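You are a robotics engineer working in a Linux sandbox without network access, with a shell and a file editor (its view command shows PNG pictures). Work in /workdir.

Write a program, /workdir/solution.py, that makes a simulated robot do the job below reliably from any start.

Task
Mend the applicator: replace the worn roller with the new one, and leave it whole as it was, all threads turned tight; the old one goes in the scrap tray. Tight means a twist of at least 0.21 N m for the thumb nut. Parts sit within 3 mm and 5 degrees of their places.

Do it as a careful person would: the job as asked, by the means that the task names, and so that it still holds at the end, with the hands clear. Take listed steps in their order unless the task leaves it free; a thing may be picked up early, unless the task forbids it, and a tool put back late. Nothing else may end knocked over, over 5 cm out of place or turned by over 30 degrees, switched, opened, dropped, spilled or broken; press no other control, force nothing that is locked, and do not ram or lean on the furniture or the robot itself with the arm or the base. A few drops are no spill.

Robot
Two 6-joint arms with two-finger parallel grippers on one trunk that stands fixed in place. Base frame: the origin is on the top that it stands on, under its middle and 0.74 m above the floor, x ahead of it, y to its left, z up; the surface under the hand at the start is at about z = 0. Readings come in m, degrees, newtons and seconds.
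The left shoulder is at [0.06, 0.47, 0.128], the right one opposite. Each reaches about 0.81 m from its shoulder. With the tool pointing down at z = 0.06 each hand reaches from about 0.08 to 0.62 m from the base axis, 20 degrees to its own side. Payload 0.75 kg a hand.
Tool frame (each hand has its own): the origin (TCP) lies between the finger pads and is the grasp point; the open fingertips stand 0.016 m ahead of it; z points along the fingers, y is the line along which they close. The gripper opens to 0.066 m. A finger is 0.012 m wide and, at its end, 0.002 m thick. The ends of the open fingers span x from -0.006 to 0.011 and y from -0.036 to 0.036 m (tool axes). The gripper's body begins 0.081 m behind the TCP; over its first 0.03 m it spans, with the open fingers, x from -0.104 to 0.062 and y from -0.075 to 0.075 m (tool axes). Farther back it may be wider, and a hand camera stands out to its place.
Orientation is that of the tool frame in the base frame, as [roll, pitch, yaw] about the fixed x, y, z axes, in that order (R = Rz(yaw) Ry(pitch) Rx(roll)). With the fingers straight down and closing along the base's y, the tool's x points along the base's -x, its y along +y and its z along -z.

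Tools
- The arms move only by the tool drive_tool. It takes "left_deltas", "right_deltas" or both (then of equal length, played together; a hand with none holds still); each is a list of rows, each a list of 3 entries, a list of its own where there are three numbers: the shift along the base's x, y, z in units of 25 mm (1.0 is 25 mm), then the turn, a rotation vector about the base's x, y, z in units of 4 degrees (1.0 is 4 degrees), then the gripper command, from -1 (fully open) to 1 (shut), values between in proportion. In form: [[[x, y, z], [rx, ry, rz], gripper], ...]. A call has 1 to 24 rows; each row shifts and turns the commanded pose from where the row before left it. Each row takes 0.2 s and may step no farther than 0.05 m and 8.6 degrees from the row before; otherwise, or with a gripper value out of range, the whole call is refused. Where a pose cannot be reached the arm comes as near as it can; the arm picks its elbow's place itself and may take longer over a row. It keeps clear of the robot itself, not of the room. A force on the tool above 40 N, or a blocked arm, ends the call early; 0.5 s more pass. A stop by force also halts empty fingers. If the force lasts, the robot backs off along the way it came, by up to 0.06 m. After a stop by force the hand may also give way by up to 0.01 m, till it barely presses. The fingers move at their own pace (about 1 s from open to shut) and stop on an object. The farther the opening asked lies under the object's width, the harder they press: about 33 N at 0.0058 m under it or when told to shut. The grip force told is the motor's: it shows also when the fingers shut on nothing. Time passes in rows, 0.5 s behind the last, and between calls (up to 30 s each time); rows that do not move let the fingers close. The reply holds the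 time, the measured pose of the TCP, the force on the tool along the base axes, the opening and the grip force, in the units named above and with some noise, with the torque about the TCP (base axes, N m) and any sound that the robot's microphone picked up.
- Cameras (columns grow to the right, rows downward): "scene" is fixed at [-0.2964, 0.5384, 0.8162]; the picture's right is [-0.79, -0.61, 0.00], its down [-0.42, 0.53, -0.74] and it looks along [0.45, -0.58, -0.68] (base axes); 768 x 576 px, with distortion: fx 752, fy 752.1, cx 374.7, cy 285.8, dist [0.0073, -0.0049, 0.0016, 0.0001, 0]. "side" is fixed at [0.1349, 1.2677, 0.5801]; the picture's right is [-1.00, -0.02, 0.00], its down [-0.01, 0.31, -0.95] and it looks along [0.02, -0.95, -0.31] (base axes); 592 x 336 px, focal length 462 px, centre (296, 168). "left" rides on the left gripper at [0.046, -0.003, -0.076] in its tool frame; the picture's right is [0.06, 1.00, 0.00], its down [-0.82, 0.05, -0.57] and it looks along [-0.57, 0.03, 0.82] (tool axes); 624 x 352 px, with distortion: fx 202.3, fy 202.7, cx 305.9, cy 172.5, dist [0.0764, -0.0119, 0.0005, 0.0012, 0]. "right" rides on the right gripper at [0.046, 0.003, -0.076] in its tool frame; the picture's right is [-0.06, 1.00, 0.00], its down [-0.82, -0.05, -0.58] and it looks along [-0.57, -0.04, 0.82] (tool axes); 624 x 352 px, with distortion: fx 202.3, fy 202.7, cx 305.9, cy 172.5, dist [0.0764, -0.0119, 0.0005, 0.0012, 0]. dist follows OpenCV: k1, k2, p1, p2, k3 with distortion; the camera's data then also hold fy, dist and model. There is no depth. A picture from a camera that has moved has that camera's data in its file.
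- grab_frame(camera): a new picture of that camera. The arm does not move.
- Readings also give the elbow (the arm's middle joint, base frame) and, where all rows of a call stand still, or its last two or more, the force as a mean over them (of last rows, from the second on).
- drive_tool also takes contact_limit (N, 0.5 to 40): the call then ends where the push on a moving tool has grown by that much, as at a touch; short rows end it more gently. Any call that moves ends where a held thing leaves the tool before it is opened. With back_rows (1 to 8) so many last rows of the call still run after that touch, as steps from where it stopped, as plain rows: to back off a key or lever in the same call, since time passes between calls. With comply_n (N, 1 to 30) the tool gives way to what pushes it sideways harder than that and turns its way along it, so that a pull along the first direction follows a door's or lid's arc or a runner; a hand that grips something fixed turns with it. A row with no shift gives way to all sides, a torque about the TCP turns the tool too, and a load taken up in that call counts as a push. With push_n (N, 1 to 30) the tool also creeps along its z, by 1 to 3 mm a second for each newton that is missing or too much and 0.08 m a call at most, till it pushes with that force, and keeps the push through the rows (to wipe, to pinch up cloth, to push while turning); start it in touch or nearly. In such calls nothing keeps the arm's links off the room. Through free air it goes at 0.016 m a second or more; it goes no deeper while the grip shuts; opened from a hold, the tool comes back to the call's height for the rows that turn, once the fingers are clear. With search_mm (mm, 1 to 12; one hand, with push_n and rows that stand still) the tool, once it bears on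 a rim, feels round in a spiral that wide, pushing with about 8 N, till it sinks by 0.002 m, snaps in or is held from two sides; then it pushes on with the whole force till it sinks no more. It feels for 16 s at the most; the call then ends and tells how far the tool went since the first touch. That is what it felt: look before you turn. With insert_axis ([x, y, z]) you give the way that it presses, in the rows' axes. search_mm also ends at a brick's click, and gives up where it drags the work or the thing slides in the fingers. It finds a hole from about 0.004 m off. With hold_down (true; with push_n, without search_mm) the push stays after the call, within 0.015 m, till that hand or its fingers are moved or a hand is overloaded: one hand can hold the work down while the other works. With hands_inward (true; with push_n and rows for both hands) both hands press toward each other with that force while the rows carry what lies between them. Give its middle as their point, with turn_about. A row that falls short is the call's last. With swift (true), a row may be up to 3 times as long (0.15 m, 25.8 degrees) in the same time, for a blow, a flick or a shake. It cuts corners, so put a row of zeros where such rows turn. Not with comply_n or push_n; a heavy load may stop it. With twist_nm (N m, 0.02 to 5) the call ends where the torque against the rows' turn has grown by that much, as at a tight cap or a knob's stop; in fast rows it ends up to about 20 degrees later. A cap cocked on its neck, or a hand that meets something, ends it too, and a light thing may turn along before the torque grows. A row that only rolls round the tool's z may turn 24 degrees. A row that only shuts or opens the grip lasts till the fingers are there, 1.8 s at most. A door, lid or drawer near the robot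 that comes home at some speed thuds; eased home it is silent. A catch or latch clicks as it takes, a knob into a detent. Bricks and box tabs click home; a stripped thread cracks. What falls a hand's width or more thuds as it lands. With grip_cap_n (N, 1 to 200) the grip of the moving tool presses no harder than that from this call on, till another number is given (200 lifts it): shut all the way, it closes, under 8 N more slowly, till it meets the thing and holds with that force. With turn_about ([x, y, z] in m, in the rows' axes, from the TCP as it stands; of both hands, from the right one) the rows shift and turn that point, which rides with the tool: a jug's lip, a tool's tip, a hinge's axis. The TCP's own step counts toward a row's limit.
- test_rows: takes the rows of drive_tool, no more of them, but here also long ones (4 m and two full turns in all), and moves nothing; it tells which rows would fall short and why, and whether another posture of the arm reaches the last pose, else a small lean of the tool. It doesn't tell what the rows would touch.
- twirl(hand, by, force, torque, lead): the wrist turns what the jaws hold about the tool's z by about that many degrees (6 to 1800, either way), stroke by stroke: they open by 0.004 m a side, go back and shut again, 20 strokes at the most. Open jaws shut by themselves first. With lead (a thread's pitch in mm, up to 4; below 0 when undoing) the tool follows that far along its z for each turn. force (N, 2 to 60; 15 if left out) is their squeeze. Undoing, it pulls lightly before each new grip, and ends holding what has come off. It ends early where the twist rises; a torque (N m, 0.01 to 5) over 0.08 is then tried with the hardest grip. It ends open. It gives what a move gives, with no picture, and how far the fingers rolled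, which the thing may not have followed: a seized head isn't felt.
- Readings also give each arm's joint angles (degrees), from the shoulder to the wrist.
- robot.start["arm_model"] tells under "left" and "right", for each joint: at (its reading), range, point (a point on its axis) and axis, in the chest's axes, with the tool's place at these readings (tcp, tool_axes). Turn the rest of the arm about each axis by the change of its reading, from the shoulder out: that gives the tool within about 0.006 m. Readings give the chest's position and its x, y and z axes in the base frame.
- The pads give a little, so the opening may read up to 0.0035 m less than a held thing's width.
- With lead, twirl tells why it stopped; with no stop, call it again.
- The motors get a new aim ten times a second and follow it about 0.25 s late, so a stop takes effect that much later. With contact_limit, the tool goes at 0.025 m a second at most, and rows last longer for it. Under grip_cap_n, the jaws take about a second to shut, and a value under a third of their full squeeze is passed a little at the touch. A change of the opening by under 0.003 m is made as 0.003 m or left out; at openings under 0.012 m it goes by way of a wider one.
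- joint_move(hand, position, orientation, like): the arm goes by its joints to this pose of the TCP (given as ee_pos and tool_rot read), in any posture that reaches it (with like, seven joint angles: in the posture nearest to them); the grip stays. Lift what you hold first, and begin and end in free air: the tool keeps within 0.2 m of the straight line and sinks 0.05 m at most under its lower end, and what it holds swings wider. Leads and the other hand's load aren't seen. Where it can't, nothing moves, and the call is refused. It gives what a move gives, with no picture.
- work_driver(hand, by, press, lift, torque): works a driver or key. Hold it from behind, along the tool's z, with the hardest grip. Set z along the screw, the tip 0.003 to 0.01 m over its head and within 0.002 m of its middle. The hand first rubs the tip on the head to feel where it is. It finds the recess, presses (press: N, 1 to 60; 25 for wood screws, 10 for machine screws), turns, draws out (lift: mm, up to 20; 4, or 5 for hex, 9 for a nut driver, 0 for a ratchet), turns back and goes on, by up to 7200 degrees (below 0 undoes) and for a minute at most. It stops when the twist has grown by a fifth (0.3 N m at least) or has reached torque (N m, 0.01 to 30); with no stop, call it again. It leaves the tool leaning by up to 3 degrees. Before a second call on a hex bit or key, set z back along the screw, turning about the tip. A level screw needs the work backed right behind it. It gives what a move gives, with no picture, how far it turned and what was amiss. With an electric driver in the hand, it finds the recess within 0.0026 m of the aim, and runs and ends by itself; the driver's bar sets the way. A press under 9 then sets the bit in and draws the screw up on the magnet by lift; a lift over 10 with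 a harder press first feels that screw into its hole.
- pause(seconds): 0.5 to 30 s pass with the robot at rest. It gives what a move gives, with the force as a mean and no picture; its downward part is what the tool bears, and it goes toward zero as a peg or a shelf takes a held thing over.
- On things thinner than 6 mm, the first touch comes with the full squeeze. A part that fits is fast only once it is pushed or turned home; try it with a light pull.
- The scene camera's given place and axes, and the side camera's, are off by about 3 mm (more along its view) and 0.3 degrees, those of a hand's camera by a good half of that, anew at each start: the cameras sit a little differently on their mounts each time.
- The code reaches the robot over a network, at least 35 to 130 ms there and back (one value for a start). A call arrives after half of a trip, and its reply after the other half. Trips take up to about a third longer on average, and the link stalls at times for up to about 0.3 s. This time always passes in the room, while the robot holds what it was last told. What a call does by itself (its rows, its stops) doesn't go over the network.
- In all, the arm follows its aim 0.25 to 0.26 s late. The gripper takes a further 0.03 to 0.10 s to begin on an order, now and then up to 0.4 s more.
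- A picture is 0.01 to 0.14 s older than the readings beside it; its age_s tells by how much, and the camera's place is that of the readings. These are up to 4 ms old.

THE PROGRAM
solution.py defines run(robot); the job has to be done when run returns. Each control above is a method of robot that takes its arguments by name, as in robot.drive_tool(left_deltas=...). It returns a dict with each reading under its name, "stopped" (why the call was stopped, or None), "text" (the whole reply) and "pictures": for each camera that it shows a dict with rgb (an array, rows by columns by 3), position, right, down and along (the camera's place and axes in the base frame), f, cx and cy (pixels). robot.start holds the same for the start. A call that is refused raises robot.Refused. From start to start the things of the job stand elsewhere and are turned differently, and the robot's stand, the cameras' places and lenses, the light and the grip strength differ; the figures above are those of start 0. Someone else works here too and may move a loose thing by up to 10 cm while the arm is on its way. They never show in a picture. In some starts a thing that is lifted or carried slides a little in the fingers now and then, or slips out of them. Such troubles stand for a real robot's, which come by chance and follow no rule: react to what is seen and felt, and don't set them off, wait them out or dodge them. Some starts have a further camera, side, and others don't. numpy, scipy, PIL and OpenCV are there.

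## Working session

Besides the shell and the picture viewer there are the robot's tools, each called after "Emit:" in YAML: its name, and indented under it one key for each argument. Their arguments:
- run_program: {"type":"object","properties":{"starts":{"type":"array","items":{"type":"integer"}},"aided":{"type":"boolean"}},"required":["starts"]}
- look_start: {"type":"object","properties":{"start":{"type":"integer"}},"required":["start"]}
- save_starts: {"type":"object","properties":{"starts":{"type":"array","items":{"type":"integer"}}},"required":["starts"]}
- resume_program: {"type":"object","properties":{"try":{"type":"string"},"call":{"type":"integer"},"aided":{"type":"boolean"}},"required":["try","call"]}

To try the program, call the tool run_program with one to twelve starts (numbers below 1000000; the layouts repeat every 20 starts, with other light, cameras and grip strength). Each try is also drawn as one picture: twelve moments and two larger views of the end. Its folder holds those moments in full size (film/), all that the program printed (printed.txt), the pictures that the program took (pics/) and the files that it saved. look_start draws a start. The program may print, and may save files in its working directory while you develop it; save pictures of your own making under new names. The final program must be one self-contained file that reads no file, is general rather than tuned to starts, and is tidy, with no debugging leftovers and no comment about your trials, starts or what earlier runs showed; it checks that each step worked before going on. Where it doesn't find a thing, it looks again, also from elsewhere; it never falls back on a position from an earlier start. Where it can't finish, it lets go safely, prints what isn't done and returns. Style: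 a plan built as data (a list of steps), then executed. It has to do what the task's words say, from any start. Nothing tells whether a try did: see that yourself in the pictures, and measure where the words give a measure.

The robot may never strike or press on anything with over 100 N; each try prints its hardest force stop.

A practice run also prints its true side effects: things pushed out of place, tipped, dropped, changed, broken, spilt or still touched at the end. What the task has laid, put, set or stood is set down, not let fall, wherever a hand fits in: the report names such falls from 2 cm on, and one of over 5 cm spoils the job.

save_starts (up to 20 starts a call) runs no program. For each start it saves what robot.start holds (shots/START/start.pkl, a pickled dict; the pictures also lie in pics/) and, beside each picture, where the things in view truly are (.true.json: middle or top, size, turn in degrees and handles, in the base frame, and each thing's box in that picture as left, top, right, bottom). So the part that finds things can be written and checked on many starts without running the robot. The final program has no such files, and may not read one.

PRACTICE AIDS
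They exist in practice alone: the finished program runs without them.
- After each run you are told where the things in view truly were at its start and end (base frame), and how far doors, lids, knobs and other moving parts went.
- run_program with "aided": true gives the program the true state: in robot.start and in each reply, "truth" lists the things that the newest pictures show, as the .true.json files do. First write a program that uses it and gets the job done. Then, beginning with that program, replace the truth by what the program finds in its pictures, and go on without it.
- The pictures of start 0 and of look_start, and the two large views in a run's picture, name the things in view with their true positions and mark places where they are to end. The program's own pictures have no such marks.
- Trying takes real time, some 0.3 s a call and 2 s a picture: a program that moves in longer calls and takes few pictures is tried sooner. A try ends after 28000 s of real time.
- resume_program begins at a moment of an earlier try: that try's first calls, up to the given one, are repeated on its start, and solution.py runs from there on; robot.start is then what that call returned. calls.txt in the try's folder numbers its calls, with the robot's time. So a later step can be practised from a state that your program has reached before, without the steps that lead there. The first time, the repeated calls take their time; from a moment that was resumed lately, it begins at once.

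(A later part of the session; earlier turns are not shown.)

```bash
cd /workdir && cat src/g_job.py dev.py
```

```text
# ---------------------------------------------------------------- the job

WRIST_END = 165.0       # the last joint turns from here to the opposite angle in one stroke
STROKE_OPENING = 0.045
SEATED_TWIST, TIGHT_TWIST = 0.12, 0.42      # N m; the latter leaves a margin for the wrist's friction
AIM_OFFSETS = [(0, 0), (0, 0), (1, 0), (-1, 0), (0, 1), (0, -1)]    # mm, for one attempt after another
TRIES = 6


class Job(Mover):
    """The steps of the repair.  Each can be begun again after trouble."""

    def survey(self):
        for hand in self.hands:
            hand.swing(hand.home)
        for view in self.tour():
            if self.bench.frame or self.bench.find_applicator(view):
                for part in self.bench.parts.values():
                    if part.state == LOST:
                        self.bench.hunt(view, part)
                self.bench.map_table(view)
                return
        raise Trouble("the applicator is nowhere to be seen")

    def lay_aside(self, part):
        self.park(self.holder(part) or self.pick_up(part, part.seat), part.seat)

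    def inspect_rollers(self, worn):
        hand = self.fitter(worn)
        self.travel(hand, fingers_down(worn.seat[:3, 3] + 0.13 * UP, yaw_of(worn.seat) + 90))
        view = self.look(hand)
        self.bench.tell_rollers_apart(view)
        self.verify(view, worn)

    def scrap(self, part, tray):
        self.locate(tray)
        if part.state == LOOSE and lies_in(part, tray):
            return
        hand = self.bring(part, raised(tray.pose, TRAY_FLOOR))
        view, place = self.hover_over(hand, raised(tray.pose, TRAY_FLOOR), 0.075)
        self.verify(view, tray)
        place[:2, 3] = tray.pose[:2, 3]
        hand.follow([raised(place @ inverse(hand.held), height) for height in (0.05, 0.02)], pace=0.02)
        self.set_down(hand, place)
        if not lies_in(part, tray):
            raise Trouble(f"the {part.name} is not in the tray")

    # -- fitting parts onto pins and studs

    def fitter(self, part):
        return min(self.hands, key=lambda hand: np.linalg.norm(hand.chain.shoulder - part.seat[:2, 3]))

    def line_up(self, hand, place, offset):
        """Bring the load just over its pin or stud, by eye; the tool's pose with the load at the place."""
        part = hand.load
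        place = pose(np.r_[offset, 0] * 1e-3) @ place
        height, lever = entry_height(part) + 0.003, 0.0 if part.kind.round else STUD_Y
        hand.creep(raised(place @ inverse(hand.held), height))
        for _ in range(4):
            self.look(hand)
            goal = raised(place @ inverse(hand.held), height)
            miss = hand.miss(goal)
            if max(np.hypot(*miss[:2]), abs(np.radians(miss[5])) * lever) < 0.0007:
                break
            hand.align(goal, 0.0005, lever)
        return place @ inverse(hand.held)

    def slide_on(self, part):
        """Slide a roller or the plate down its pins to its seat."""
        if part.state != SEATED:
            hand = self.bring(part, part.seat)
            place = self.hover_over(hand, part.seat, entry_height(part) + 0.02)[1]
            for offset in AIM_OFFSETS:
                hand.creep(raised(self.line_up(hand, place, offset), -0.001), stride=0.005 if part.kind is PLATE else 0.008)
                if part.pose[2, 3] - place[2, 3] < 0.0025:
                    self.release(hand, SEATED, place)
                    break
            else:
                raise Trouble(f"the {part.name} does not go on")
        if apart(part.pose, part.seat) > 0.0025:
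            part.state = LOOSE
            raise Trouble(f"the {part.name} is not on its seat")

    # -- the thumb nuts

    def over_nut(self, hand, nut, wrist):
        """The tool's pose on a nut that is on its stud, with the last joint at an angle."""
        return hand.wound(fingers_down((*nut.seat[:2, 3], nut.pose[2, 3] + NUT.hold), yaw_of(hand.tool)), wrist)

    def reach_nut(self, hand, nut, wrist):
        hand.opening = NUT.opening
        self.travel(hand, raised(self.over_nut(hand, nut, wrist), 0.035))
        self.look(hand)
        hand.follow([raised(self.over_nut(hand, nut, wrist), 0.022)])
        if not self.bench.confirm(self.look(hand), nut):
            nut.state = LOST
            raise Trouble(f"the {nut.name} is not on its stud")
        if not hand.creep(self.over_nut(hand, nut, wrist)):
            raise Trouble(f"the fingers met something on their way to the {nut.name}")
        self.look(hand)

    def grip_nut(self, hand, nut, wrist):
        """Wind the open hand back to an angle of the last joint, and shut it on the nut."""
        if abs(hand.angles[5] - wrist) > 10:
            hand.set_opening(STROKE_OPENING)
            hand.roll(hand.angles[5] - wrist, rise=hand.miss(self.over_nut(hand, nut, hand.angles[5]))[2])
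        hand.align(self.over_nut(hand, nut, hand.angles[5]), 0.0015)
        hand.set_opening(SHUT)
        if not hand.grips(nut):
            raise Trouble(f"the fingers missed the {nut.name}")

    def turn_nut(self, hand, nut, angle, **options):
        """Turn the gripped nut, anticlockwise from above, and follow its thread."""
        before, lead = hand.angles[5], THREAD_PITCH / 360
        height = hand.miss(self.over_nut(hand, nut, before))[2]
        hand.roll(angle, rise=lead * angle + np.clip(height, -0.0015, 0.0015), **options)
        lift = np.clip(nut.pose[2, 3] + lead * (before - hand.angles[5]), NUT_SEAT, STUD_TOP) - nut.pose[2, 3]
        nut.pose = raised(nut.pose, lift)

    def comes_off(self, hand):
        """Pull lightly at the gripped nut; if its thread holds, give way again."""
        height, force, pulled = hand.tool[2, 3], hand.force[2], 0.0
        for step in (0.006, 0.004, 0.004, 0.004):
            hand.drive([np.r_[0, 0, step, 0, 0, 0], STILL])
            pulled += step
            if hand.tool[2, 3] - height > 0.005:
                return True
            if force - hand.force[2] > 18:
                break
        hand.drive([np.r_[0, 0, -pulled, 0, 0, 0]])
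        return False

    def unscrew(self, nut):
        if nut.state != SEATED:
            return
        hand = self.fitter(nut)
        self.reach_nut(hand, nut, WRIST_END)
        for _ in range(14):
            self.grip_nut(hand, nut, WRIST_END)
            self.turn_nut(hand, nut, 2 * WRIST_END)
            held = inverse(hand.tool) @ pose(np.r_[hand.tool[:2, 3], nut.pose[2, 3]], nut.pose[:3, :3])
            if STUD_TOP - nut.pose[2, 3] < 0.003 and self.comes_off(hand):
                nut.pose = hand.tool @ held
                hand.take(nut)
                return
        raise Trouble(f"the {nut.name} does not come off")

    def start_nut(self, nut):
        """Set a nut on its stud and turn it till its thread holds."""
        if nut.state == SEATED:
            return
        hand = self.bring(nut, nut.seat)
        tool = hand.wound(self.tool_for(hand, nut, nut.seat, hand.held), -WRIST_END)
        place = tool @ hand.held
        self.travel(hand, raised(tool, entry_height(nut) + 0.02))
        self.look(hand)
        for offset in AIM_OFFSETS:
            if not hand.holds_squarely():
                break
            hand.creep(raised(self.line_up(hand, place, offset), entry_height(nut)))
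            hand.drive([STILL] * 6, push_n=4)
            hand.roll(-2 * WRIST_END, push_n=4)
            if hand.grips(nut) and not self.comes_off(hand):
                hand.load, nut.state = None, SEATED
                nut.pose = raised(nut.seat, entry_height(nut) - THREAD_PITCH)
                return
            hand.roll(hand.angles[5] + WRIST_END, rise=0.004)
        raise Trouble(f"the thread of the {nut.name} does not take")

    def nip_up(self, hand, nut):
        """Turn a nut that meets resistance in small steps; True once it is tight."""
        start, twists = hand.tool, [0.0]
        while hand.angles[5] < WRIST_END and apart(hand.tool, start) < 0.002 and len(twists) < 26:
            hand.roll(-3.0)
            twists.append(hand.twist)
            if min(twists[-2:]) > TIGHT_TWIST - 0.04 and twists[-1] > TIGHT_TWIST:
                return True
        return False

    def tighten(self, nut):
        hand = self.fitter(nut)
        if apart(hand.tool, self.over_nut(hand, nut, 0.0)) > 0.008:
            self.reach_nut(hand, nut, -WRIST_END)
        for _ in range(14):
            self.grip_nut(hand, nut, -WRIST_END)
            near_seat = nut.pose[2, 3] - NUT_SEAT < 0.003
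            self.turn_nut(hand, nut, -2 * WRIST_END, pace=15.0 if near_seat else 23.9, twist_nm=SEATED_TWIST)
            if hand.stopped and self.nip_up(hand, nut):
                break
        else:
            raise Trouble(f"the {nut.name} does not get tight")
        hand.roll(4.0)
        hand.set_opening(NUT.opening)
        hand.follow([raised(hand.tool, 0.03)], pace=0.015)
        self.verify(self.look(hand), nut)
        if apart(nut.pose, nut.seat) > 0.002:
            raise Trouble(f"the {nut.name} is stiff before it reaches the plate")

    def finish(self, worn, tray):
        view = self.overview()
        if not self.bench.confirm(view, tray):
            tray.state = LOST
            self.locate(tray)

    # -- running the plan

    def attempt(self, step):
        for tried in range(TRIES):
            try:
                if tried:
                    self.recover()
                step.action(self, *[self.bench.parts[name] for name in step.parts])
                return True
            except (Trouble, self.robot.Refused) as trouble:
                print(f"Trouble in the step to {step.what}: {trouble}")
        return False

    def withdraw(self):
        """Put down what the hands hold, and take them out of the way."""
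        for hand in self.hands:
            try:
                self.recover()
                if hand.load:
                    self.park(hand, hand.load.seat)
                self.go_home(hand)
            except (Trouble, self.robot.Refused) as trouble:
                print(f"Trouble in withdrawing the {hand.side} hand: {trouble}")


def lies_in(part, tray):
    middle = carry(inverse(tray.pose) @ part.pose, (0, 0, part.kind.size[2] / 2))
    return bool((np.abs(middle) < (0.045, 0.05, 0.04)).all())


@dataclass
class Step:
    what: str
    action: callable
    parts: tuple = ()


PLAN = [
    Step("find the applicator", Job.survey),
    Step("unscrew the first thumb nut", Job.unscrew, ("first nut",)),
    Step("lay the first thumb nut aside", Job.lay_aside, ("first nut",)),
    Step("unscrew the second thumb nut", Job.unscrew, ("second nut",)),
    Step("lay the second thumb nut aside", Job.lay_aside, ("second nut",)),
    Step("lift the side plate off and lay it aside", Job.lay_aside, ("side plate",)),
    Step("make sure which roller is the worn one", Job.inspect_rollers, ("worn roller",)),
    Step("put the worn roller in the scrap tray", Job.scrap, ("worn roller", "scrap tray")),
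    Step("slide the new roller onto the free pin", Job.slide_on, ("new roller",)),
    Step("put the side plate back", Job.slide_on, ("side plate",)),
    Step("start the first thumb nut on its stud", Job.start_nut, ("first nut",)),
    Step("tighten the first thumb nut", Job.tighten, ("first nut",)),
    Step("start the second thumb nut on its stud", Job.start_nut, ("second nut",)),
    Step("tighten the second thumb nut", Job.tighten, ("second nut",)),
    Step("take the hands clear and check the result", Job.finish, ("worn roller", "scrap tray")),
]


def run(robot):
    job = Job(robot)
    for number, step in enumerate(PLAN):
        if not job.attempt(step):
            job.withdraw()
            print("Not done: " + "; ".join(left.what for left in PLAN[number:]) + ".")
            return
    print("The applicator is mended, and the worn roller is in the scrap tray.")
"""dev only: runs lib's plan with logging, truth comparison and checkpoints."""
import pickle, sys, time, traceback, numpy as np
import lib, harness
from lib import *
np.set_printoptions(suppress=True,linewidth=220,precision=1)
R=None; JOB=None; VERB=1
def mm(x):
    x=np.asarray(x,float); return (x*1e3).round(1) if len(x)<6 else (x/MM_DEGREES).round(2)
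def say(*a): print(f"[{R.n} {R.last.get('clock',0)}]",*a,flush=True)
NAMES={'first nut':'thumb nut','second nut':'thumb nut','new roller':'roller','sound roller':'roller'}
SHIFT=[np.zeros(3)]
def truth(part):
    t=R.truth
    if not t: return ''
    t=t['things'] if isinstance(t,dict) else t
    c=[x for x in t if 'centre' in x and x['name']==NAMES.get(part.name,part.name)]
    if not c or part.pose is None: return ''
    mid=carry(part.pose,(0,0,part.kind.size[2]/2))-SHIFT[0]
    x=min(c,key=lambda x:np.linalg.norm(mid-x['centre']))
    return f"| bel-true {mm(mid-x['centre'])} tilt {tilt_of(part.pose):.1f}/{x['tilt']}"+(f" yaw {yaw_of(part.pose):.2f}/{x['yaw']}" if not part.kind.round else f" yaw {x['yaw']}")
def wrap_(cls,name,after=None,before=None):
    f=getattr(cls,name)
    if hasattr(f,'orig'): return
    def g(self,*a,**k):
        b=before(self,*a,**k) if before else None
        r=f(self,*a,**k)
        if after: after(self,r,b,*a,**k)
        return r
    g.orig=f; setattr(cls,name,g)
LAST={}
def hs(h): return f"{h.side[0]} tool {mm(h.tool[:3,3])} yaw {yaw_of(h.tool):.0f} lean {180-tilt_of(h.tool):.1f} q6 {h.angles[5]:.0f} lag {mm(gap(h.command,h.reading)[:3])} w {h.width} F {h.force} T {h.twist}"
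def patch():
    wrap_(View,'fit',lambda s,r,b,*a,**k:LAST.update(fit=r))
    wrap_(View,'agreement',lambda s,r,b,*a,**k:LAST.update(ag=r))
    fs=lambda:f"{LAST['fit'].edges} {LAST['fit'].share:.2f}"
    wrap_(Hand,'sight',lambda s,r,b,*a:say('  sight',s.side[0],r,fs(),'jump',mm(gap(s.tool,b))),lambda s,*a:s.tool)
    wrap_(Hand,'see_load',lambda s,r,b,*a:say('  load',r,fs(),f"ag {LAST['ag']:.2f}",'foot',mm(s.held[:3,3]),'axis',(s.held[:2,2]*57.3).round(1),'d',mm(gap(s.held,b)),truth(s.load)),lambda s,*a:s.held)
    wrap_(Bench,'confirm',lambda s,r,b,v,p:say('  confirm',p.name,r,fs(),f"ag {LAST['ag']:.2f}",'at',mm(p.pose[:3,3]),'d',mm(gap(p.pose,b)),truth(p)),lambda s,v,p:p.pose)
    wrap_(Bench,'hunt',lambda s,r,b,v,p:say('  hunt',p.name,r,*((mm(p.pose[:3,3]),truth(p)) if r else ())))
    wrap_(Bench,'is_bare',lambda s,r,b,v,k,p:say('  bare',r,mm(p[:3,3]),round(yaw_of(p))))
    def found(s,r,b,v):
        if r and R.truth:
            t=R.truth['things'] if isinstance(R.truth,dict) else R.truth
            x=[x for x in t if x['name']=='side plate']
            if x: SHIFT[0]=np.r_[s.frame.pose[:2,3]-x[0]['centre'][:2],0]
        say('  applicator',r,*((mm(s.frame.pose[:3,3]),round(yaw_of(s.frame.pose),2),'shift',mm(SHIFT[0])) if r else ()))
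    wrap_(Bench,'find_applicator',found)
    wrap_(Hand,'creep',lambda s,r,b,g,**k:say('  creep',r,R.n-b,'miss',mm(s.miss(g)),hs(s)),lambda s,*a,**k:R.n)
    wrap_(Hand,'align',lambda s,r,b,g,*a,**k:R.n>b and VERB>0 and say('  align',R.n-b,'miss',mm(s.miss(g))),lambda s,*a,**k:R.n)
    wrap_(Hand,'take',lambda s,r,b,p:say('  take',p.name,'foot',mm(s.held[:3,3]),'axis',(s.held[:2,2]*57.3).round(1),hs(s)))
    wrap_(Mover,'travel',lambda s,r,b,h,g:say(' travel','miss',mm(gap(g,h.tool)),hs(h)))
    wrap_(Job,'turn_nut',lambda s,r,b,h,n,*a,**k:say('  turn',f"nut z {n.pose[2,3]*1e3:.1f}",hs(h),'STOP' if h.stopped else ''))
    wrap_(Job,'comes_off',lambda s,r,b,h:say('  pull',r,R.n-b,hs(h)),lambda s,h:R.n)
    def nip(s,r,b,h,n):
        say('  nip',r,[R.log[i].get(h.side+'_wrist_torque')[2] for i in range(b,R.n+1)],hs(h))
    wrap_(Job,'nip_up',nip,lambda s,*a:R.n)
    wrap_(Mover,'recover',None,lambda s:say(' recover'))
    def drove(s,r,b,steps,**k):
        if VERB>1: say('    drive',len(steps),mm(np.sum(steps,0)),k or '',hs(s))
    wrap_(Hand,'drive',drove)
class Proxy(harness.Proxy):
    def save(s,e):
        s.__dict__.setdefault('log',{})[s.n]={k:v for k,v in e[2].items() if k!='pictures'} if isinstance(e[2],dict) else {}
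        if isinstance(e[2],dict):
            x=[l for l in e[2]['text'].split('\n') if 'sound' in l.lower() or 'heard' in l.lower()]
            if s.n and (x or (e[2].get('stopped') and 'torque grew' not in e[2]['stopped'])): print(f"[{s.n}] !!",e[2].get('stopped'),x,flush=True)
        if s.f:
            pickle.dump((s.n,)+e,s.f); s.f.flush()
def checkpoint(job,i):
    job.robot=None
    for h in job.hands: h.robot=None
    pickle.dump((job,i,R.n,SHIFT[0]),open(f'ck{i}.pkl','wb'))
    job.robot=R
    for h in job.hands: h.robot=R
def restore(path):
    job,i,n,SHIFT[0]=pickle.load(open(path,'rb')); R.n=n; job.robot=R
    for h in job.hands: h.robot=R
    kinds={'first nut':NUT,'second nut':NUT,'side plate':PLATE,'worn roller':WORN_ROLLER,'sound roller':ROLLER,'new roller':ROLLER,'scrap tray':TRAY}
    for p in job.bench.parts.values(): p.kind=kinds[p.name]; p.solids=p.kind.solids
    if job.bench.frame: job.bench.frame.solids=FRAME
    return job,i
def run(robot,ck=None,last=99,verb=1,save=True,hook=None):
    global R,JOB,VERB
    VERB=verb; R=Proxy(robot); patch(); t0=time.process_time()
    job,first=restore(ck) if ck else (Job(R),0); JOB=job
    try:
        for i,step in list(enumerate(PLAN))[first:last+1]:
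            if save: checkpoint(job,i)
            say(f'=== {i} {step.what} (cpu {time.process_time()-t0:.0f})')
            if hook: hook(job,i)
            if not job.attempt(step):
                say('GAVE UP'); job.withdraw(); return False
        if save: checkpoint(job,i+1)
        say('DONE'); return True
    except Exception:
        traceback.print_exc(file=sys.stdout); return False
def log(run):
    return {e[0]:e[1:] for e in harness.load(run)}
```

```bash
cd /workdir && ls runs/010_start0 | head -30; cut -c1-230 runs/010_start3/printed.txt | sed -n 1,400p | grep -v "turn nut" | awk '/=== 5/{f=1} f' | head -150
```

```text
calls.txt
ck0.pkl
ck1.pkl
ck2.pkl
ck3.pkl
ck4.pkl
ck5.pkl
ck6.pkl
ck7.pkl
ck8.pkl
film
film.png
log.pkl
pics
printed.txt
solution.py
[117 0] === 5 lift the side plate off and lay it aside (cpu 11)
[118 196.8]  travel miss [ 1.9  1.   1.2  0.6 -0.1 -0.3] r tool [ 173.5 -156.5  127.8] yaw 90 lean 0.6 q6 -19 lag [1.9 1.  1.3] w 0.0618 F [-0.7  0.9  1.7] T -0.04
[119 0]   sight r True 580 0.97 jump [ 0.7 -0.2 -0.3  0.  -0.1  0. ]
[119 0]   confirm side plate True 294 1.00 ag 0.97 at [ 175.4 -155.5   78.1] d [-0.  -0.   0.1  0.  -0.   0. ] | bel-true [-0.  -0.   0.1] tilt 0.0/0 yaw 0.03/-90.0
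[123 200.8]   creep True 3 miss [-0.3 -0.5  0.4  0.1  0.1 -0. ] r tool [ 175.7 -155.    95.2] yaw 90 lean 0.1 q6 -19 lag [1.4 0.5 0.6] w 0.0618 F [0.1 0.2 2.4] T 0.03
[124 0]   sight r True 684 0.96 jump [ 0.2 -0.1  0.  -0.   0.1  0.1]
[124 0]   confirm side plate True 362 0.99 ag 0.97 at [ 175.4 -155.6   78.1] d [-0.  -0.1  0.   0.  -0.  -0. ] | bel-true [-0.  -0.1  0.1] tilt 0.1/0 yaw 0.02/-90.0
[125 202.8]   take side plate foot [ 0.4 -0.  16.7] axis [0.2 0. ] r tool [ 175.6 -155.2   94.8] yaw 90 lean 0.3 q6 -19 lag [1.6 0.6 1. ] w 0.0398 F [0.5 0.8 4.4] T 0.02
[130 206.7]   creep True 5 miss [-0.7  0.5 -0.9  0.7 -0.1 -0.1] r tool [ 176.3 -155.5  121.7] yaw 90 lean 1.0 q6 -19 lag [ 2.6  4.2 13.1] w 0.0398 F [ 0.  3. -4.] T 0.01
[131 209.7]  travel miss [-0.8  1.7 -1.4  0.4  0.3 -0.1] r tool [   9.  -253.3   93.2] yaw 60 lean 0.6 q6 44 lag [-0.7  1.7 -1.4] w 0.0398 F [ 0.2  0.8 -1.1] T 0.03
[132 0]   sight r True 182 0.77 jump [-0.2  0.3 -0.3 -0.   0.  -0.1]
[132 0]   load True 322 0.99 ag 0.97 foot [ 0.5 -0.  16.8] axis [-0.8  0.1] d [ 0.1 -0.   0.1  0.1  1.  -0.1] | bel-true [-0.8  0.   0. ] tilt 1.4/2 yaw -29.83/-120.0
[133 211.3]   bare False [   8. -252.    0.] -30
[134 212.3]  travel miss [-0.2  1.8  2.9  1.1  0.1 -0.1] r tool [   8.4 -253.6   88.9] yaw 60 lean 0.5 q6 45 lag [-0.2  1.8  3. ] w 0.0398 F [-0.3  4.1 -2. ] T -0.04
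[135 0]   sight r True 207 0.80 jump [ 0.1 -0.   0.5  0.  -0.  -0.1]
[135 0]   load True 329 0.99 ag 0.97 foot [ 0.5 -0.  16.8] axis [-0.8  0.2] d [ 0.  -0.   0.   0.1  0.  -0. ] | bel-true [-1.   0.4 -0.4] tilt 1.2/1 yaw -29.98/-120.0
[136 213.8]   bare False [   8. -252.    0.] -30
[137 214.8]  travel miss [-0.5  1.9  2.6  1.2  0.2 -0. ] r tool [   8.6 -253.8   89.2] yaw 60 lean 0.6 q6 45 lag [-0.4  1.9  2.7] w 0.0398 F [ 0.   3.4 -1.9] T -0.01
[138 0]   sight r True 205 0.79 jump [-0.1  0.1  0.1  0.   0.  -0. ]
[138 0]   load True 328 1.00 ag 0.97 foot [ 0.5 -0.  16.8] axis [-0.8  0.2] d [-0. -0.  0.  0. -0.  0.] | bel-true [-1.   0.4 -0.4] tilt 1.2/1 yaw -30.00/-120.0
[139 216.3]   bare False [   8. -252.    0.] -30
[140 217.3]  travel miss [-0.3  2.1  2.6  1.1  0.2  0. ] r tool [   8.5 -253.9   89.2] yaw 60 lean 0.5 q6 45 lag [-0.3  2.1  2.8] w 0.0398 F [-0.5  2.2 -2. ] T -0.01
[141 0]   sight r True 208 0.81 jump [-0.1 -0.1  0.  -0.1  0.   0. ]
[141 0]   load True 333 1.00 ag 0.97 foot [ 0.5 -0.  16.8] axis [-0.8  0.3] d [-0.  -0.  -0.   0.1  0.   0. ] | bel-true [-1.1  0.1 -0.6] tilt 1.2/1 yaw -29.98/-120.0
[142 218.8]   bare False [   8. -252.    0.] -30
Trouble in the step to lift the side plate off and lay it aside: there is no free place for the side plate
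[142 218.8]  recover
[147 223.2]   creep True 4 miss [ 0.2 -0.5 -0.   0.2  0.1  0. ] r tool [   8.3 -253.8  119.2] yaw 60 lean 0.8 q6 45 lag [-0.1  5.   8.8] w 0.0398 F [-1.1  1.2 -5.4] T -0.03
[148 224.3]  travel miss [-0.4  2.  -0.1  0.3  0.1 -0. ] r tool [   8.6 -253.8   92. ] yaw 60 lean 0.5 q6 45 lag [-0.4  2.  -0.1] w 0.0398 F [-0.2  0.8  0.5] T -0.01
[149 0]   sight r True 184 0.78 jump [-0.   0.2 -0.2  0.   0.   0. ]
[149 0]   load True 323 1.00 ag 0.96 foot [ 0.4 -0.  16.8] axis [-0.8  0.4] d [-0.  -0.  -0.   0.1  0.   0. ] | bel-true [-1.   0.6 -0. ] tilt 0.4/0 yaw -29.97/-120.0
[149 0]   bare True [   8. -252.    0.] -30
[153 228.8]   creep True 3 miss [ 0.2 -0.7 -0.7 -0.  -0.   0.2] r tool [   7.9 -251.2   16.9] yaw 60 lean 0.9 q6 45 lag [-0.1  0.7 -0.7] w 0.0398 F [ 0.5 -2.8 12.6] T -0.07
[156 0]   sight r True 210 0.76 jump [-0.3 -0.6  0.  -0.   0.   0.1]
[156 0]   confirm side plate True 315 1.00 ag 0.98 at [   7.5 -251.9   -0.2] d [-0.2 -0.6 -0.2 -0.   0.  -0.1] | bel-true [-0.9  0.6 -0.2] tilt 0.0/0 yaw -30.02/-120.0
[156 0] === 6 make sure which roller is the worn one (cpu 18)
[157 234.3]  travel miss [ 1.8  2.8  4.2  1.1 -0.3 -0.1] r tool [ 173.6 -218.3  144.8] yaw 90 lean 1.1 q6 -22 lag [1.8 2.8 4.4] w 0.0618 F [-1.5 -2.4 -1.2] T -0.05
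[158 0]   sight r True 552 0.94 jump [ 0.3  0.3  0.5  0.1  0.  -0.1]
[158 0]   confirm worn roller True 91 0.82 ag 0.76 at [ 175.5 -215.9   18.9] d [ 0.1 -0.4 -0.1  0.  -0.   0. ] | bel-true [ 0.1 -0.4 -0.1] tilt 0.0/0 yaw -90.0
[158 0] === 7 put the worn roller in the scrap tray (cpu 19)
[159 237.6]  travel miss [ 1.6  0.6  0.3  0.4 -0.2 -0.7] r tool [ 173.9 -216.5  115.7] yaw 61 lean 0.4 q6 7 lag [1.7 0.6 0.3] w 0.0618 F [-0.2  0.2  1.8] T 0.01
[160 0]   sight r True 578 0.90 jump [ 0.5 -0.1 -0.3 -0.1  0.   0. ]
[160 0]   confirm worn roller True 105 0.77 ag 0.76 at [ 175.3 -216.    18.8] d [-0.2 -0.1 -0.1  0.  -0.  -0. ] | bel-true [-0.1 -0.5 -0.2] tilt 0.0/0 yaw -90.0
[165 242.3]   creep True 4 miss [-0.3  0.1 -0.5  0.1 -0.2 -0.2] r tool [ 175.6 -216.1   63.3] yaw 60 lean 0.2 q6 7 lag [1.3 0.6 0.2] w 0.0618 F [0.6 1.3 2.9] T -0.02
[166 0]   sight r True 497 0.75 jump [-0.   0.2  0.2 -0.   0.2 -0.1]
[166 0]   confirm worn roller True 132 0.69 ag 0.79 at [ 175.4 -215.9   18.6] d [ 0.   0.1 -0.3  0.   0.   0. ] | bel-true [-0.  -0.4 -0.4] tilt 0.0/0 yaw -90.0
[167 245.0]   take worn roller foot [-0.9 -0.  44.3] axis [0.4 0. ] r tool [ 175.4 -216.6   62.9] yaw 60 lean 0.4 q6 7 lag [1.5 1.3 0.8] w 0.0411 F [0.2 0.6 9.6] T -0.02
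[176 252.1]   creep True 9 miss [-1.4 -0.5  0.8 -0.1  0.2  0.1] r tool [ 176.6 -216.2  137.1] yaw 60 lean 0.2 q6 7 lag [ 1.9  2.3 10.1] w 0.0411 F [-0.1  1.  -3.4] T 0.0
[177 256.9]  travel miss [ 0.8  2.1 17.6  2.1 -0.1 -0.3] r tool [ 90.8  57.5 101.8] yaw 45 lean 2.5 q6 42 lag [ 0.8  2.1 17.8] w 0.0411 F [ 0.4 10.5 -0.4] T 0.03
[178 0]   sight r True 132 0.81 jump [-1.   0.4  1.7  0.3 -0.1  0. ]
[178 0]   load True 102 0.64 ag 0.79 foot [-2.3 -0.1 45.9] axis [ 0.1 -0. ] d [-1.4 -0.1  1.5 -0.   0.3 -0. ] | bel-true [-1.1  1.3 -1.4] tilt 2.1/2 yaw -105.0
[179 258.5]   bare True [92. 60.  0.] -15
[183 262.0]   creep True 3 miss [-1.1 -0.7  0.8  0.3  0.2 -0. ] r tool [91.4 59.4 44.3] yaw 45 lean 0.4 q6 42 lag [-0.6  1.   4. ] w 0.0411 F [1.  0.6 2. ] T -0.01
[186 0]   sight r False 45 0.45 jump [0. 0. 0. 0. 0. 0.]
[186 0]   confirm worn roller True 113 0.63 ag 0.80 at [92.3 59.9 -0.3] d [-0.8 -0.8 -0.3  0.  -0.   0. ] | bel-true [-1.1 -0.6 -0.3] tilt 0.0/0 yaw -105.0
[188 271.7]  travel miss [ 0.1 -1.7  3.2  0.6 -0.5 -0.1] r tool [ 249.9 -360.4  246.8] yaw 0 lean 0.8 q6 32 lag [ 0.2 -1.7  3.4] w 0.0642 F [3.2 2.6 1.1] T -0.03
[189 275.4]  travel miss [-0.8 -1.4 -0.5 -0.3 -0.1  0. ] l tool [93.1 61.3 97.2] yaw 15 lean 0.3 q6 100 lag [-0.8 -1.4 -0.5] w 0.0659 F [ 0.5 -0.3  3. ] T 0.0
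[190 0]   sight l True 222 0.88 jump [-10.4 -12.1   0.9  -2.   -1.2  -2.4]
[190 0]   confirm worn roller True 122 0.82 ag 0.81 at [93.1 60.5 -1.6] d [ 0.8  0.6 -1.3  0.1 -0.3  0. ] | bel-true [-0.4 -0.  -1.6] tilt 0.3/0 yaw -105.0
[195 280.0]   creep True 4 miss [ 0.4  0.   0.1 -0.1  0.   0.1] l tool [92.5 60.4 42.3] yaw 15 lean 0.3 q6 100 lag [-0.9 -1.9  1.4] w 0.0659 F [ 0.  -1.   2.5] T -0.03
[196 0]   sight l True 79 0.96 jump [ 0.1 -0.4  0.  -0.   0.  -0.1]
[196 0]   confirm worn roller True 132 0.63 ag 0.81 at [92.8 60.1 -1.8] d [-0.3 -0.4 -0.2 -0.1 -0.1  0. ] | bel-true [-0.7 -0.4 -1.8] tilt 0.3/0 yaw -105.0
[197 282.5]   take worn roller foot [ 0.3 -0.  42.9] axis [0.2 0. ] l tool [93.  60.2 41.1] yaw 15 lean 0.1 q6 100 lag [-1.2 -2.   2.6] w 0.0411 F [-0.2  1.2  4. ] T -0.03
[200 284.9]   creep True 3 miss [ 1.1  0.3  0.2 -1.  -0.1 -0. ] l tool [92.  59.1 48.9] yaw 15 lean 1.0 q6 100 lag [ 1.5 -5.7 11.5] w 0.0411 F [-0.2  2.  -1.9] T 0.02
[201 288.0]  travel miss [ 0.7 -1.9  0.4 -0.3 -0.1  0.2] l tool [187.  172.  121.6] yaw -20 lean 0.5 q6 46 lag [ 0.7 -1.9  0.3] w 0.0411 F [ 0.6 -0.3  1.6] T 0.0
[202 0]   sight l True 102 0.89 jump [-2.8  2.6  0.3  0.   0.3  0.1]
[202 0]   load True 102 0.65 ag 0.78 foot [-0.9  0.  43.4] axis [0.9 0. ] d [-1.2  0.   0.6  0.1 -0.7 -0. ] | bel-true [ 0.1  1.1 -0.5] tilt 0.2/1 yaw -140.0
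[203 289.4]   confirm scrap tray True 123 0.84 ag 0.93 at [187.8 170.6   3. ] d [ 0.6  0.4  2.9  0.  -0.2 -0.2] | bel-true [-0.6  1.1  2.5] tilt 0.2/0 yaw 9.76/100.0
[207 293.4]   creep True 3 miss [-0.2  0.1  0.  -0.2 -0.1 -0.1] l tool [187.9 170.4  46.8] yaw -20 lean 1.0 q6 46 lag [ 0.5 -1.3 -0.2] w 0.0411 F [ 0.4 -1.1  0.7] T -0.07
[210 0]   sight l False 31 0.78 jump [0. 0. 0. 0. 0. 0.]
[210 0]   confirm worn roller True 108 0.77 ag 0.66 at [186.7 170.6   3.7] d [-1.4  0.1 -0.4  0.  -0.1  0. ] | bel-true [-0.7  0.1 -0.3] tilt 0.0/0 yaw -140.0
[210 0] === 8 slide the new roller onto the free pin (cpu 27)
[211 299.4]  travel miss [ 1.1 -0.8  7.1 -0.6 -1.3  0.1] l tool [249.1 362.6 242.9] yaw -0 lean 1.4 q6 29 lag [ 1.1 -0.9  6.9] w 0.0642 F [-0.9  0.  -3.2] T -0.03
[212 303.9]  travel miss [ 0.2  1.6 -0.3  0.5  0.1 -0.1] r tool [ 65.3 -71.2  97.3] yaw -45 lean 0.5 q6 135 lag [ 0.3  1.6 -0.3] w 0.0642 F [0.5 0.1 1.9] T 0.0
[213 0]   sight r True 539 0.92 jump [-0.4  0.2  0.1 -0.1  0.   0.1]
[213 0]   confirm new roller True 120 0.77 ag 0.84 at [ 66.9 -71.9  -0.4] d [ 1.3 -2.3 -0.3 -0.  -0.  -0. ] | bel-true [-0.5  0.5 -0.4] tilt 0.0/0 yaw -106.0
[218 308.5]   creep True 4 miss [-0.7 -0.1 -0.7  0.1 -0.1 -0.1] r tool [ 67.5 -71.9  44.3] yaw -45 lean 0.1 q6 135 lag [1.1 1.8 0.3] w 0.0642 F [ 0.9 -0.1  2.4] T 0.04
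[219 0]   sight r True 371 0.73 jump [ 0.   0.1 -0.2 -0.1  0.  -0.1]
[219 0]   confirm new roller True 144 0.69 ag 0.74 at [ 66.8 -71.8  -1. ] d [-0.1  0.2 -0.7 -0.  -0.   0. ] | bel-true [-0.6  0.7 -1. ] tilt 0.0/0 yaw -106.0
[220 311.0]   take new roller foot [ 0.6  0.  43.5] axis [-0.1 -0. ] r tool [ 67.3 -72.1  42.5] yaw -45 lean 0.1 q6 135 lag [1.4 2.1 1.9] w 0.0411 F [0.  0.4 5.5] T 0.04
[224 314.1]   creep True 4 miss [-0.3  0.7  0.3  1.1  0.   0. ] r tool [ 67.5 -71.9  50.2] yaw -45 lean 1.3 q6 135 lag [ 1.   6.8 12.8] w 0.0411 F [ 0.1 -0.6 -2.9] T -0.05
[225 319.0]  travel miss [ 1.5  0.6  1.1  0.8 -0.2  0.1] r tool [ 174.1 -215.6  148.4] yaw 60 lean 0.8 q6 8 lag [1.6 0.6 1.2] w 0.0411 F [-0.4  0.8  1. ] T -0.01
[226 0]   sight r True 384 0.99 jump [ 0.  -0.1 -0.2  0.  -0.   0.1]
[226 0]   load True 96 0.63 ag 0.93 foot [-0.5 -0.1 45.6] axis [-0.9  0. ] d [-1.1 -0.1  2.1  0.   0.8 -0. ] | bel-true [ 0.3  1.3 -2.4] tilt 1.6/1 yaw -1.0
[230 322.9]   creep True 3 miss [ 0.8 -0.3 -0.8  0.2 -0.1 -0.2] r tool [ 174.  -216.   135.4] yaw 60 lean 0.7 q6 8 lag [3.  1.  1.8] w 0.0411 F [0.3 1.5 1.8] T 0.0
[231 0]   sight r True 408 0.98 jump [ 0.2  0.1  0.2  0.1 -0.1 -0. ]
[231 0]   load True 99 0.63 ag 0.93 foot [-0.5 -0.1 45.8] axis [-1.1 -0. ] d [-0.   0.   0.2 -0.1  0.2 -0. ] | bel-true [ 0.5  0.6 -3.1] tilt 0.3/1 yaw -1.0
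[232 324.4]   align 1 miss [-0.4 -0.1 -0.4  0.2 -0.2 -0.3]
[233 0]   sight r True 406 0.98 jump [-0.2 -0.1 -0.1 -0.   0.1 -0. ]
[233 0]   load True 100 0.64 ag 0.94 foot [-0.5 -0.1 45.7] axis [-1.  -0.1] d [-0.   0.  -0.1 -0.1 -0.1  0. ] | bel-true [ 0.3  1.  -2.6] tilt 0.2/1 yaw -1.0
[244 334.1]   creep True 11 miss [-0.4 -1.  -0.1 -0.8  0.3 -0.1] r tool [ 174.8 -216.2   63.8] yaw 60 lean 1.9 q6 8 lag [-2.9 -2.9 -4.1] w 0.0411 F [3.1 4.2 6.1] T 0.04
[247 0]   sight r True 597 0.88 jump [ 0.3  0.1  0.3  0.   0.  -0. ]
[247 0]   confirm new roller True 107 0.74 ag 0.87 at [ 174.8 -216.3   19. ] d [-0.6 -0.8 -0.  -0.  -0.   0. ] | bel-true [ 0.4 -0.8 -0. ] tilt 0.0/0 yaw -1.0
[247 0] === 9 put the side plate back (cpu 31)
[248 340.6]  travel miss [ 0.4  0.6 -1.2  0.2 -0.   0. ] r tool [   7.1 -252.5   52. ] yaw 60 lean 0.2 q6 44 lag [ 0.4  0.6 -1.2] w 0.0642 F [0.  1.1 3.8] T 0.02
[249 0]   sight r True 238 0.79 jump [-0.2 -0.2 -0.4 -0.1 -0.   0.1]
[249 0]   confirm side plate True 269 0.90 ag 0.97 at [  -3.6 -240.1    0.5] d [-11.2  11.8   0.7   0.    0.   -0.2] | bel-true [-31.  -51.6   0.5] tilt 0.0/0 yaw -30.25/-120.0
[253 344.5]   creep True 3 miss [ 1.4 -0.8 -0.1  0.1 -0.1 -0. ] r tool [  -5.  -239.4   18.1] yaw 60 lean 0.2 q6 46 lag [1.1 1.6 0.3] w 0.0642 F [-0.2  1.5  2.3] T 0.02
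[254 0]   sight r True 114 0.84 jump [ 0.1 -0.1 -0.  -0.  -0.  -0.1]
[254 0]   confirm side plate True 344 0.92 ag 0.97 at [  -3.7 -240.6   -0. ] d [-0.  -0.5 -0.5 -0.   0.   0.1] | bel-true [-31.  -52.1  -0. ] tilt 0.1/0 yaw -30.19/-120.0
[255 346.0]   align 1 miss [ 0.4 -0.3  0.9  0.   0.   0.1]
[256 347.6]   take side plate foot [-0.1  0.  16.4] axis [ 0. -0.] r tool [  -3.9 -240.5   16.4] yaw 60 lean 0.1 q6 46 lag [1.  1.8 2. ] w 0.0398 F [-2.2  3.3  3.4] T -0.01
[259 350.2]   creep True 3 miss [ 0.   0.7 -0.   0.8  0.   0.1] r tool [  -3.9 -241.    24.5] yaw 60 lean 0.9 q6 46 lag [-0.8  8.2  8.3] w 0.0398 F [-0.2  1.6 -5.7] T 0.0
[260 353.4]  travel miss [ 1.9  3.7  2.   0.7 -0.3 -0.1] r tool [ 173.5 -159.2  130.4] yaw 90 lean 0.8 q6 -18 lag [1.9 3.7 2.1] w 0.0398 F [-0.8 -0.6 -0.8] T 0.03
[261 0]   sight r True 142 0.94 jump [ 0.2  0.1  0.2  0.1 -0.1 -0.1]
[261 0]   load True 288 0.90 ag 0.96 foot [-0.5 -0.1 16.7] axis [0.2 0. ] d [-0.4 -0.1  0.3  0.  -0.1  0.2] | bel-true [  0.3 -60.3   0.9] tilt 0.6/1 yaw -0.03/-90.0
[265 357.2]   creep True 3 miss [ 0.4  0.1  0.5  0.5 -0.2 -0. ] r tool [ 175.  -155.8  115.2] yaw 90 lean 0.7 q6 -18 lag [2.4 3.3 2.6] w 0.0398 F [-0.2 -1.1  0.9] T -0.02
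[266 0]   sight r True 242 0.94 jump [-0.1 -0.  -0.1  0.   0.   0. ]
[266 0]   load True 293 0.90 ag 0.96 foot [-0.5 -0.  16.7] axis [ 0.2 -0. ] d [-0.  0. -0. -0. -0. -0.] | bel-true [ -0.4 -60.    0.4] tilt 0.6/1 yaw 0.04/-90.0
[269 360.2]   creep False 3 miss [ -0.2  -1.8 -13.1  -0.7   0.2  -0.1] r tool [ 175.5 -154.4  106.8] yaw 90 lean 0.5 q6 -19 lag [ 1.7 -0.8 -4.2] w 0.0398 F [-0.3  1.4 15. ] T 0.03
[273 363.4]   creep True 4 miss [-0.3  1.1 -0.2  0.9 -0.3 -0.1] r tool [ 175.8 -156.8  115.9] yaw 90 lean 1.1 q6 -19 lag [3.6 6.2 9.9] w 0.0398 F [-1.  -1.9 -2.9] T 0.02
[274 0]   sight r True 235 0.91 jump [ 0.1 -0.1 -0.  -0.  -0.   0. ]
[274 0]   load True 286 0.88 ag 0.97 foot [-0.8 -0.1 16.4] axis [ 4.1 -0. ] d [-0.3 -0.  -0.3  0.  -3.9 -0. ] | bel-true [  0.4 -60.1  -2.5] tilt 3.0/3 yaw 0.14/-90.0
[280 368.7]   align 6 miss [ 0.1 -1.  -2.  -3.2 -0.2 -0. ]
[281 0]   sight r True 227 0.90 jump [ 0.1  0.1  0.   0.  -0.   0. ]
[281 0]   load True 289 0.89 ag 0.96 foot [-0.8 -0.1 16.4] axis [ 4. -0.] d [-0. -0.  0. -0.  0. -0.] | bel-true [ -0.1 -60.3  -3. ] tilt 3.3/3 yaw 0.07/-90.0
[287 374.1]   align 6 miss [ 0.3  0.3 -1.2 -3.  -0.2 -0.2]
[288 0]   sight r True 225 0.90 jump [-0.1  0.  -0.   0.   0.  -0. ]
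[288 0]   load True 280 0.88 ag 0.97 foot [-0.8 -0.1 16.4] axis [ 4. -0.] d [ 0.  -0.   0.   0.   0.1  0. ] | bel-true [  0.6 -59.6  -2.9] tilt 3.0/3 yaw 0.16/-90.0
[293 379.0]   creep False 5 miss [ -1.   -2.5 -13.2  -1.8   0.3   0.1] r tool [ 176.2 -153.2  106.6] yaw 90 lean 2.2 q6 -17 lag [-0.4 -0.1 -5.6] w 0.0398 F [-0.8 -1.9 16.1] T -0.05
[296 381.4]   creep True 3 miss [ 0.8  1.2  0.3  0.4 -0.2 -0.1] r tool [ 175.6 -156.3  115.1] yaw 90 lean 4.4 q6 -18 lag [3.  6.2 7. ] w 0.0398 F [-2.1 -4.1 -3.5] T -0.03
[297 0]   sight r True 243 0.92 jump [ 0.1 -0.1  0.1 -0.  -0.   0. ]
[297 0]   load True 295 0.90 ag 0.97 foot [-1. -0. 16.] axis [ 7.1 -0. ] d [-0.2  0.  -0.4 -0.  -3.2 -0. ] | bel-true [  0.3 -60.3  -2.9] tilt 2.8/3 yaw 0.13/-90.0
[303 386.9]   align 6 miss [-0.1 -0.7 -0.6 -2.8 -0.2 -0.3]
[304 0]   sight r True 234 0.91 jump [-0.1  0.1  0.   0.   0.  -0. ]
[304 0]   load True 287 0.89 ag 0.97 foot [-1. -0. 16.] axis [ 7.1 -0.1] d [ 0.  0.  0. -0.  0.  0.] | bel-true [  0.1 -60.5  -2.4] tilt 2.7/3 yaw 0.29/-90.0
[310 392.6]   align 6 miss [ 0.4  1.5  0.2 -2.1 -0.1  0. ]
[311 0]   sight r True 248 0.92 jump [-0.  -0.1  0.  -0.   0.   0.1]
[311 0]   load True 288 0.89 ag 0.97 foot [-1. -0. 16.] axis [ 7.  -0.1] d [ 0.  -0.   0.  -0.   0.1 -0. ] | bel-true [ -0.4 -59.8  -2.2] tilt 2.1/2 yaw 0.05/-90.0
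[314 395.6]   align 3 miss [-0.2 -0.4 -1.6 -2.5 -0.1 -0.2]
[315 0]   sight r True 232 0.90 jump [ 0.  -0.1 -0.1 -0.  -0.  -0. ]
[315 0]   load True 284 0.88 ag 0.97 foot [-1. -0. 16.] axis [ 7.  -0.1] d [ 0.  0. -0. -0.  0.  0.] | bel-true [  0.2 -59.9  -2.5] tilt 2.4/2 yaw 0.22/-90.0
[319 399.7]   creep False 4 miss [ -0.7  -1.6 -13.1  -1.5   0.5   0. ] r tool [ 176.9 -153.3  106.1] yaw 90 lean 5.5 q6 -16 lag [ 0.2 -0.1 -2.3] w 0.0398 F [ 1.7  3.4 12.9] T -0.07
[322 402.1]   creep True 3 miss [ 0.1  0.9 -0.7  0.4 -0.3  0.1] r tool [ 174.4 -155.3  115.6] yaw 90 lean 7.4 q6 -16 lag [0.8 5.9 6.9] w 0.0398 F [-1.  -4.6 -4.1] T 0.0
[323 0]   sight r True 269 0.90 jump [ 0.1  0.2 -0.1  0.  -0.   0. ]
[323 0]   load True 294 0.89 ag 0.97 foot [-1.3 -0.  15.8] axis [ 9.8 -0.1] d [-0.3 -0.  -0.2  0.  -2.9 -0. ] | bel-true [  0.  -60.6  -2.2] tilt 2.5/2 yaw -0.03/-90.0
[327 406.1]   creep False 4 miss [ -0.7  -1.8 -13.   -1.5   0.3  -0.1] r tool [ 175.  -152.7  105.8] yaw 90 lean 8.4 q6 -16 lag [ 0.2  2.1 -3.1] w 0.0398 F [-0.9 -4.6 12. ] T -0.04
[330 408.4]   creep True 3 miss [ 0.6  0.1  0.3  0.3 -0.2  0.1] r tool [ 174.8 -153.1  114.5] yaw 90 lean 10.1 q6 -16 lag [2.8 5.2 6.6] w 0.0398 F [-1.9 -5.2 -4.4] T 0.05
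[331 0]   sight r True 269 0.90 jump [ 0.1 -0.1  0.2  0.  -0.   0. ]
[331 0]   load True 303 0.90 ag 0.97 foot [-1.5 -0.  15.4] axis [12.6 -0.1] d [-0.2  0.  -0.3  0.  -2.9 -0.1] | bel-true [ -0.5 -60.1  -2.8] tilt 2.6/3 yaw -0.02/-90.0
[335 412.3]   creep False 4 miss [ -1.5  -0.4 -13.2  -1.2   0.3   0.2] r tool [ 176.8 -152.5  105.6] yaw 90 lean 11.5 q6 -15 lag [-1.   4.3 -4. ] w 0.0398 F [-1.  -6.8 14.3] T 0.01
[338 414.7]   creep True 3 miss [ 1.9  0.5  0.9  0.6 -0.  -0. ] r tool [ 173.4 -154.9  113.5] yaw 90 lean 13.3 q6 -15 lag [2.9 5.4 8.3] w 0.0398 F [-0.4 -3.4 -3.2] T -0.02
[339 0]   sight r True 262 0.90 jump [ 0.   0.2  0.1  0.  -0.  -0.1]
[339 0]   load True 297 0.98 ag 0.97 foot [-1.8 -0.  15.1] axis [15.6 -0. ] d [-0.3 -0.  -0.3  0.  -3.1  0. ] | bel-true [  0.1 -60.2  -2.5] tilt 2.5/3 yaw -0.04/-90.0
[345 420.2]   align 6 miss [-1.2 -0.6 -1.4 -2.7 -0.  -0.1]
[346 0]   sight r True 247 0.90 jump [-0.1 -0.1 -0.2 -0.1  0.1 -0.1]
[346 0]   load True 284 0.98 ag 0.97 foot [-1.7 -0.  15. ] axis [15.5 -0. ] d [ 0.1  0.  -0.1 -0.   0.1  0. ] | bel-true [  0.1 -59.8  -2.8] tilt 2.5/3 yaw 0.09/-90.0
[349 423.3]   align 3 miss [-0.3 -0.3 -0.8 -2.4 -0.1  0. ]
[350 0]   sight r True 252 0.91 jump [ 0.1 -0.1  0.1 -0.  -0.   0. ]
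[350 0]   load True 285 0.98 ag 0.97 foot [-1.7 -0.  15. ] axis [15.5 -0. ] d [0. 0. 0. 0. 0. 0.] | bel-true [ -0.6 -60.   -2.1] tilt 2.4/3 yaw 0.02/-90.0
```

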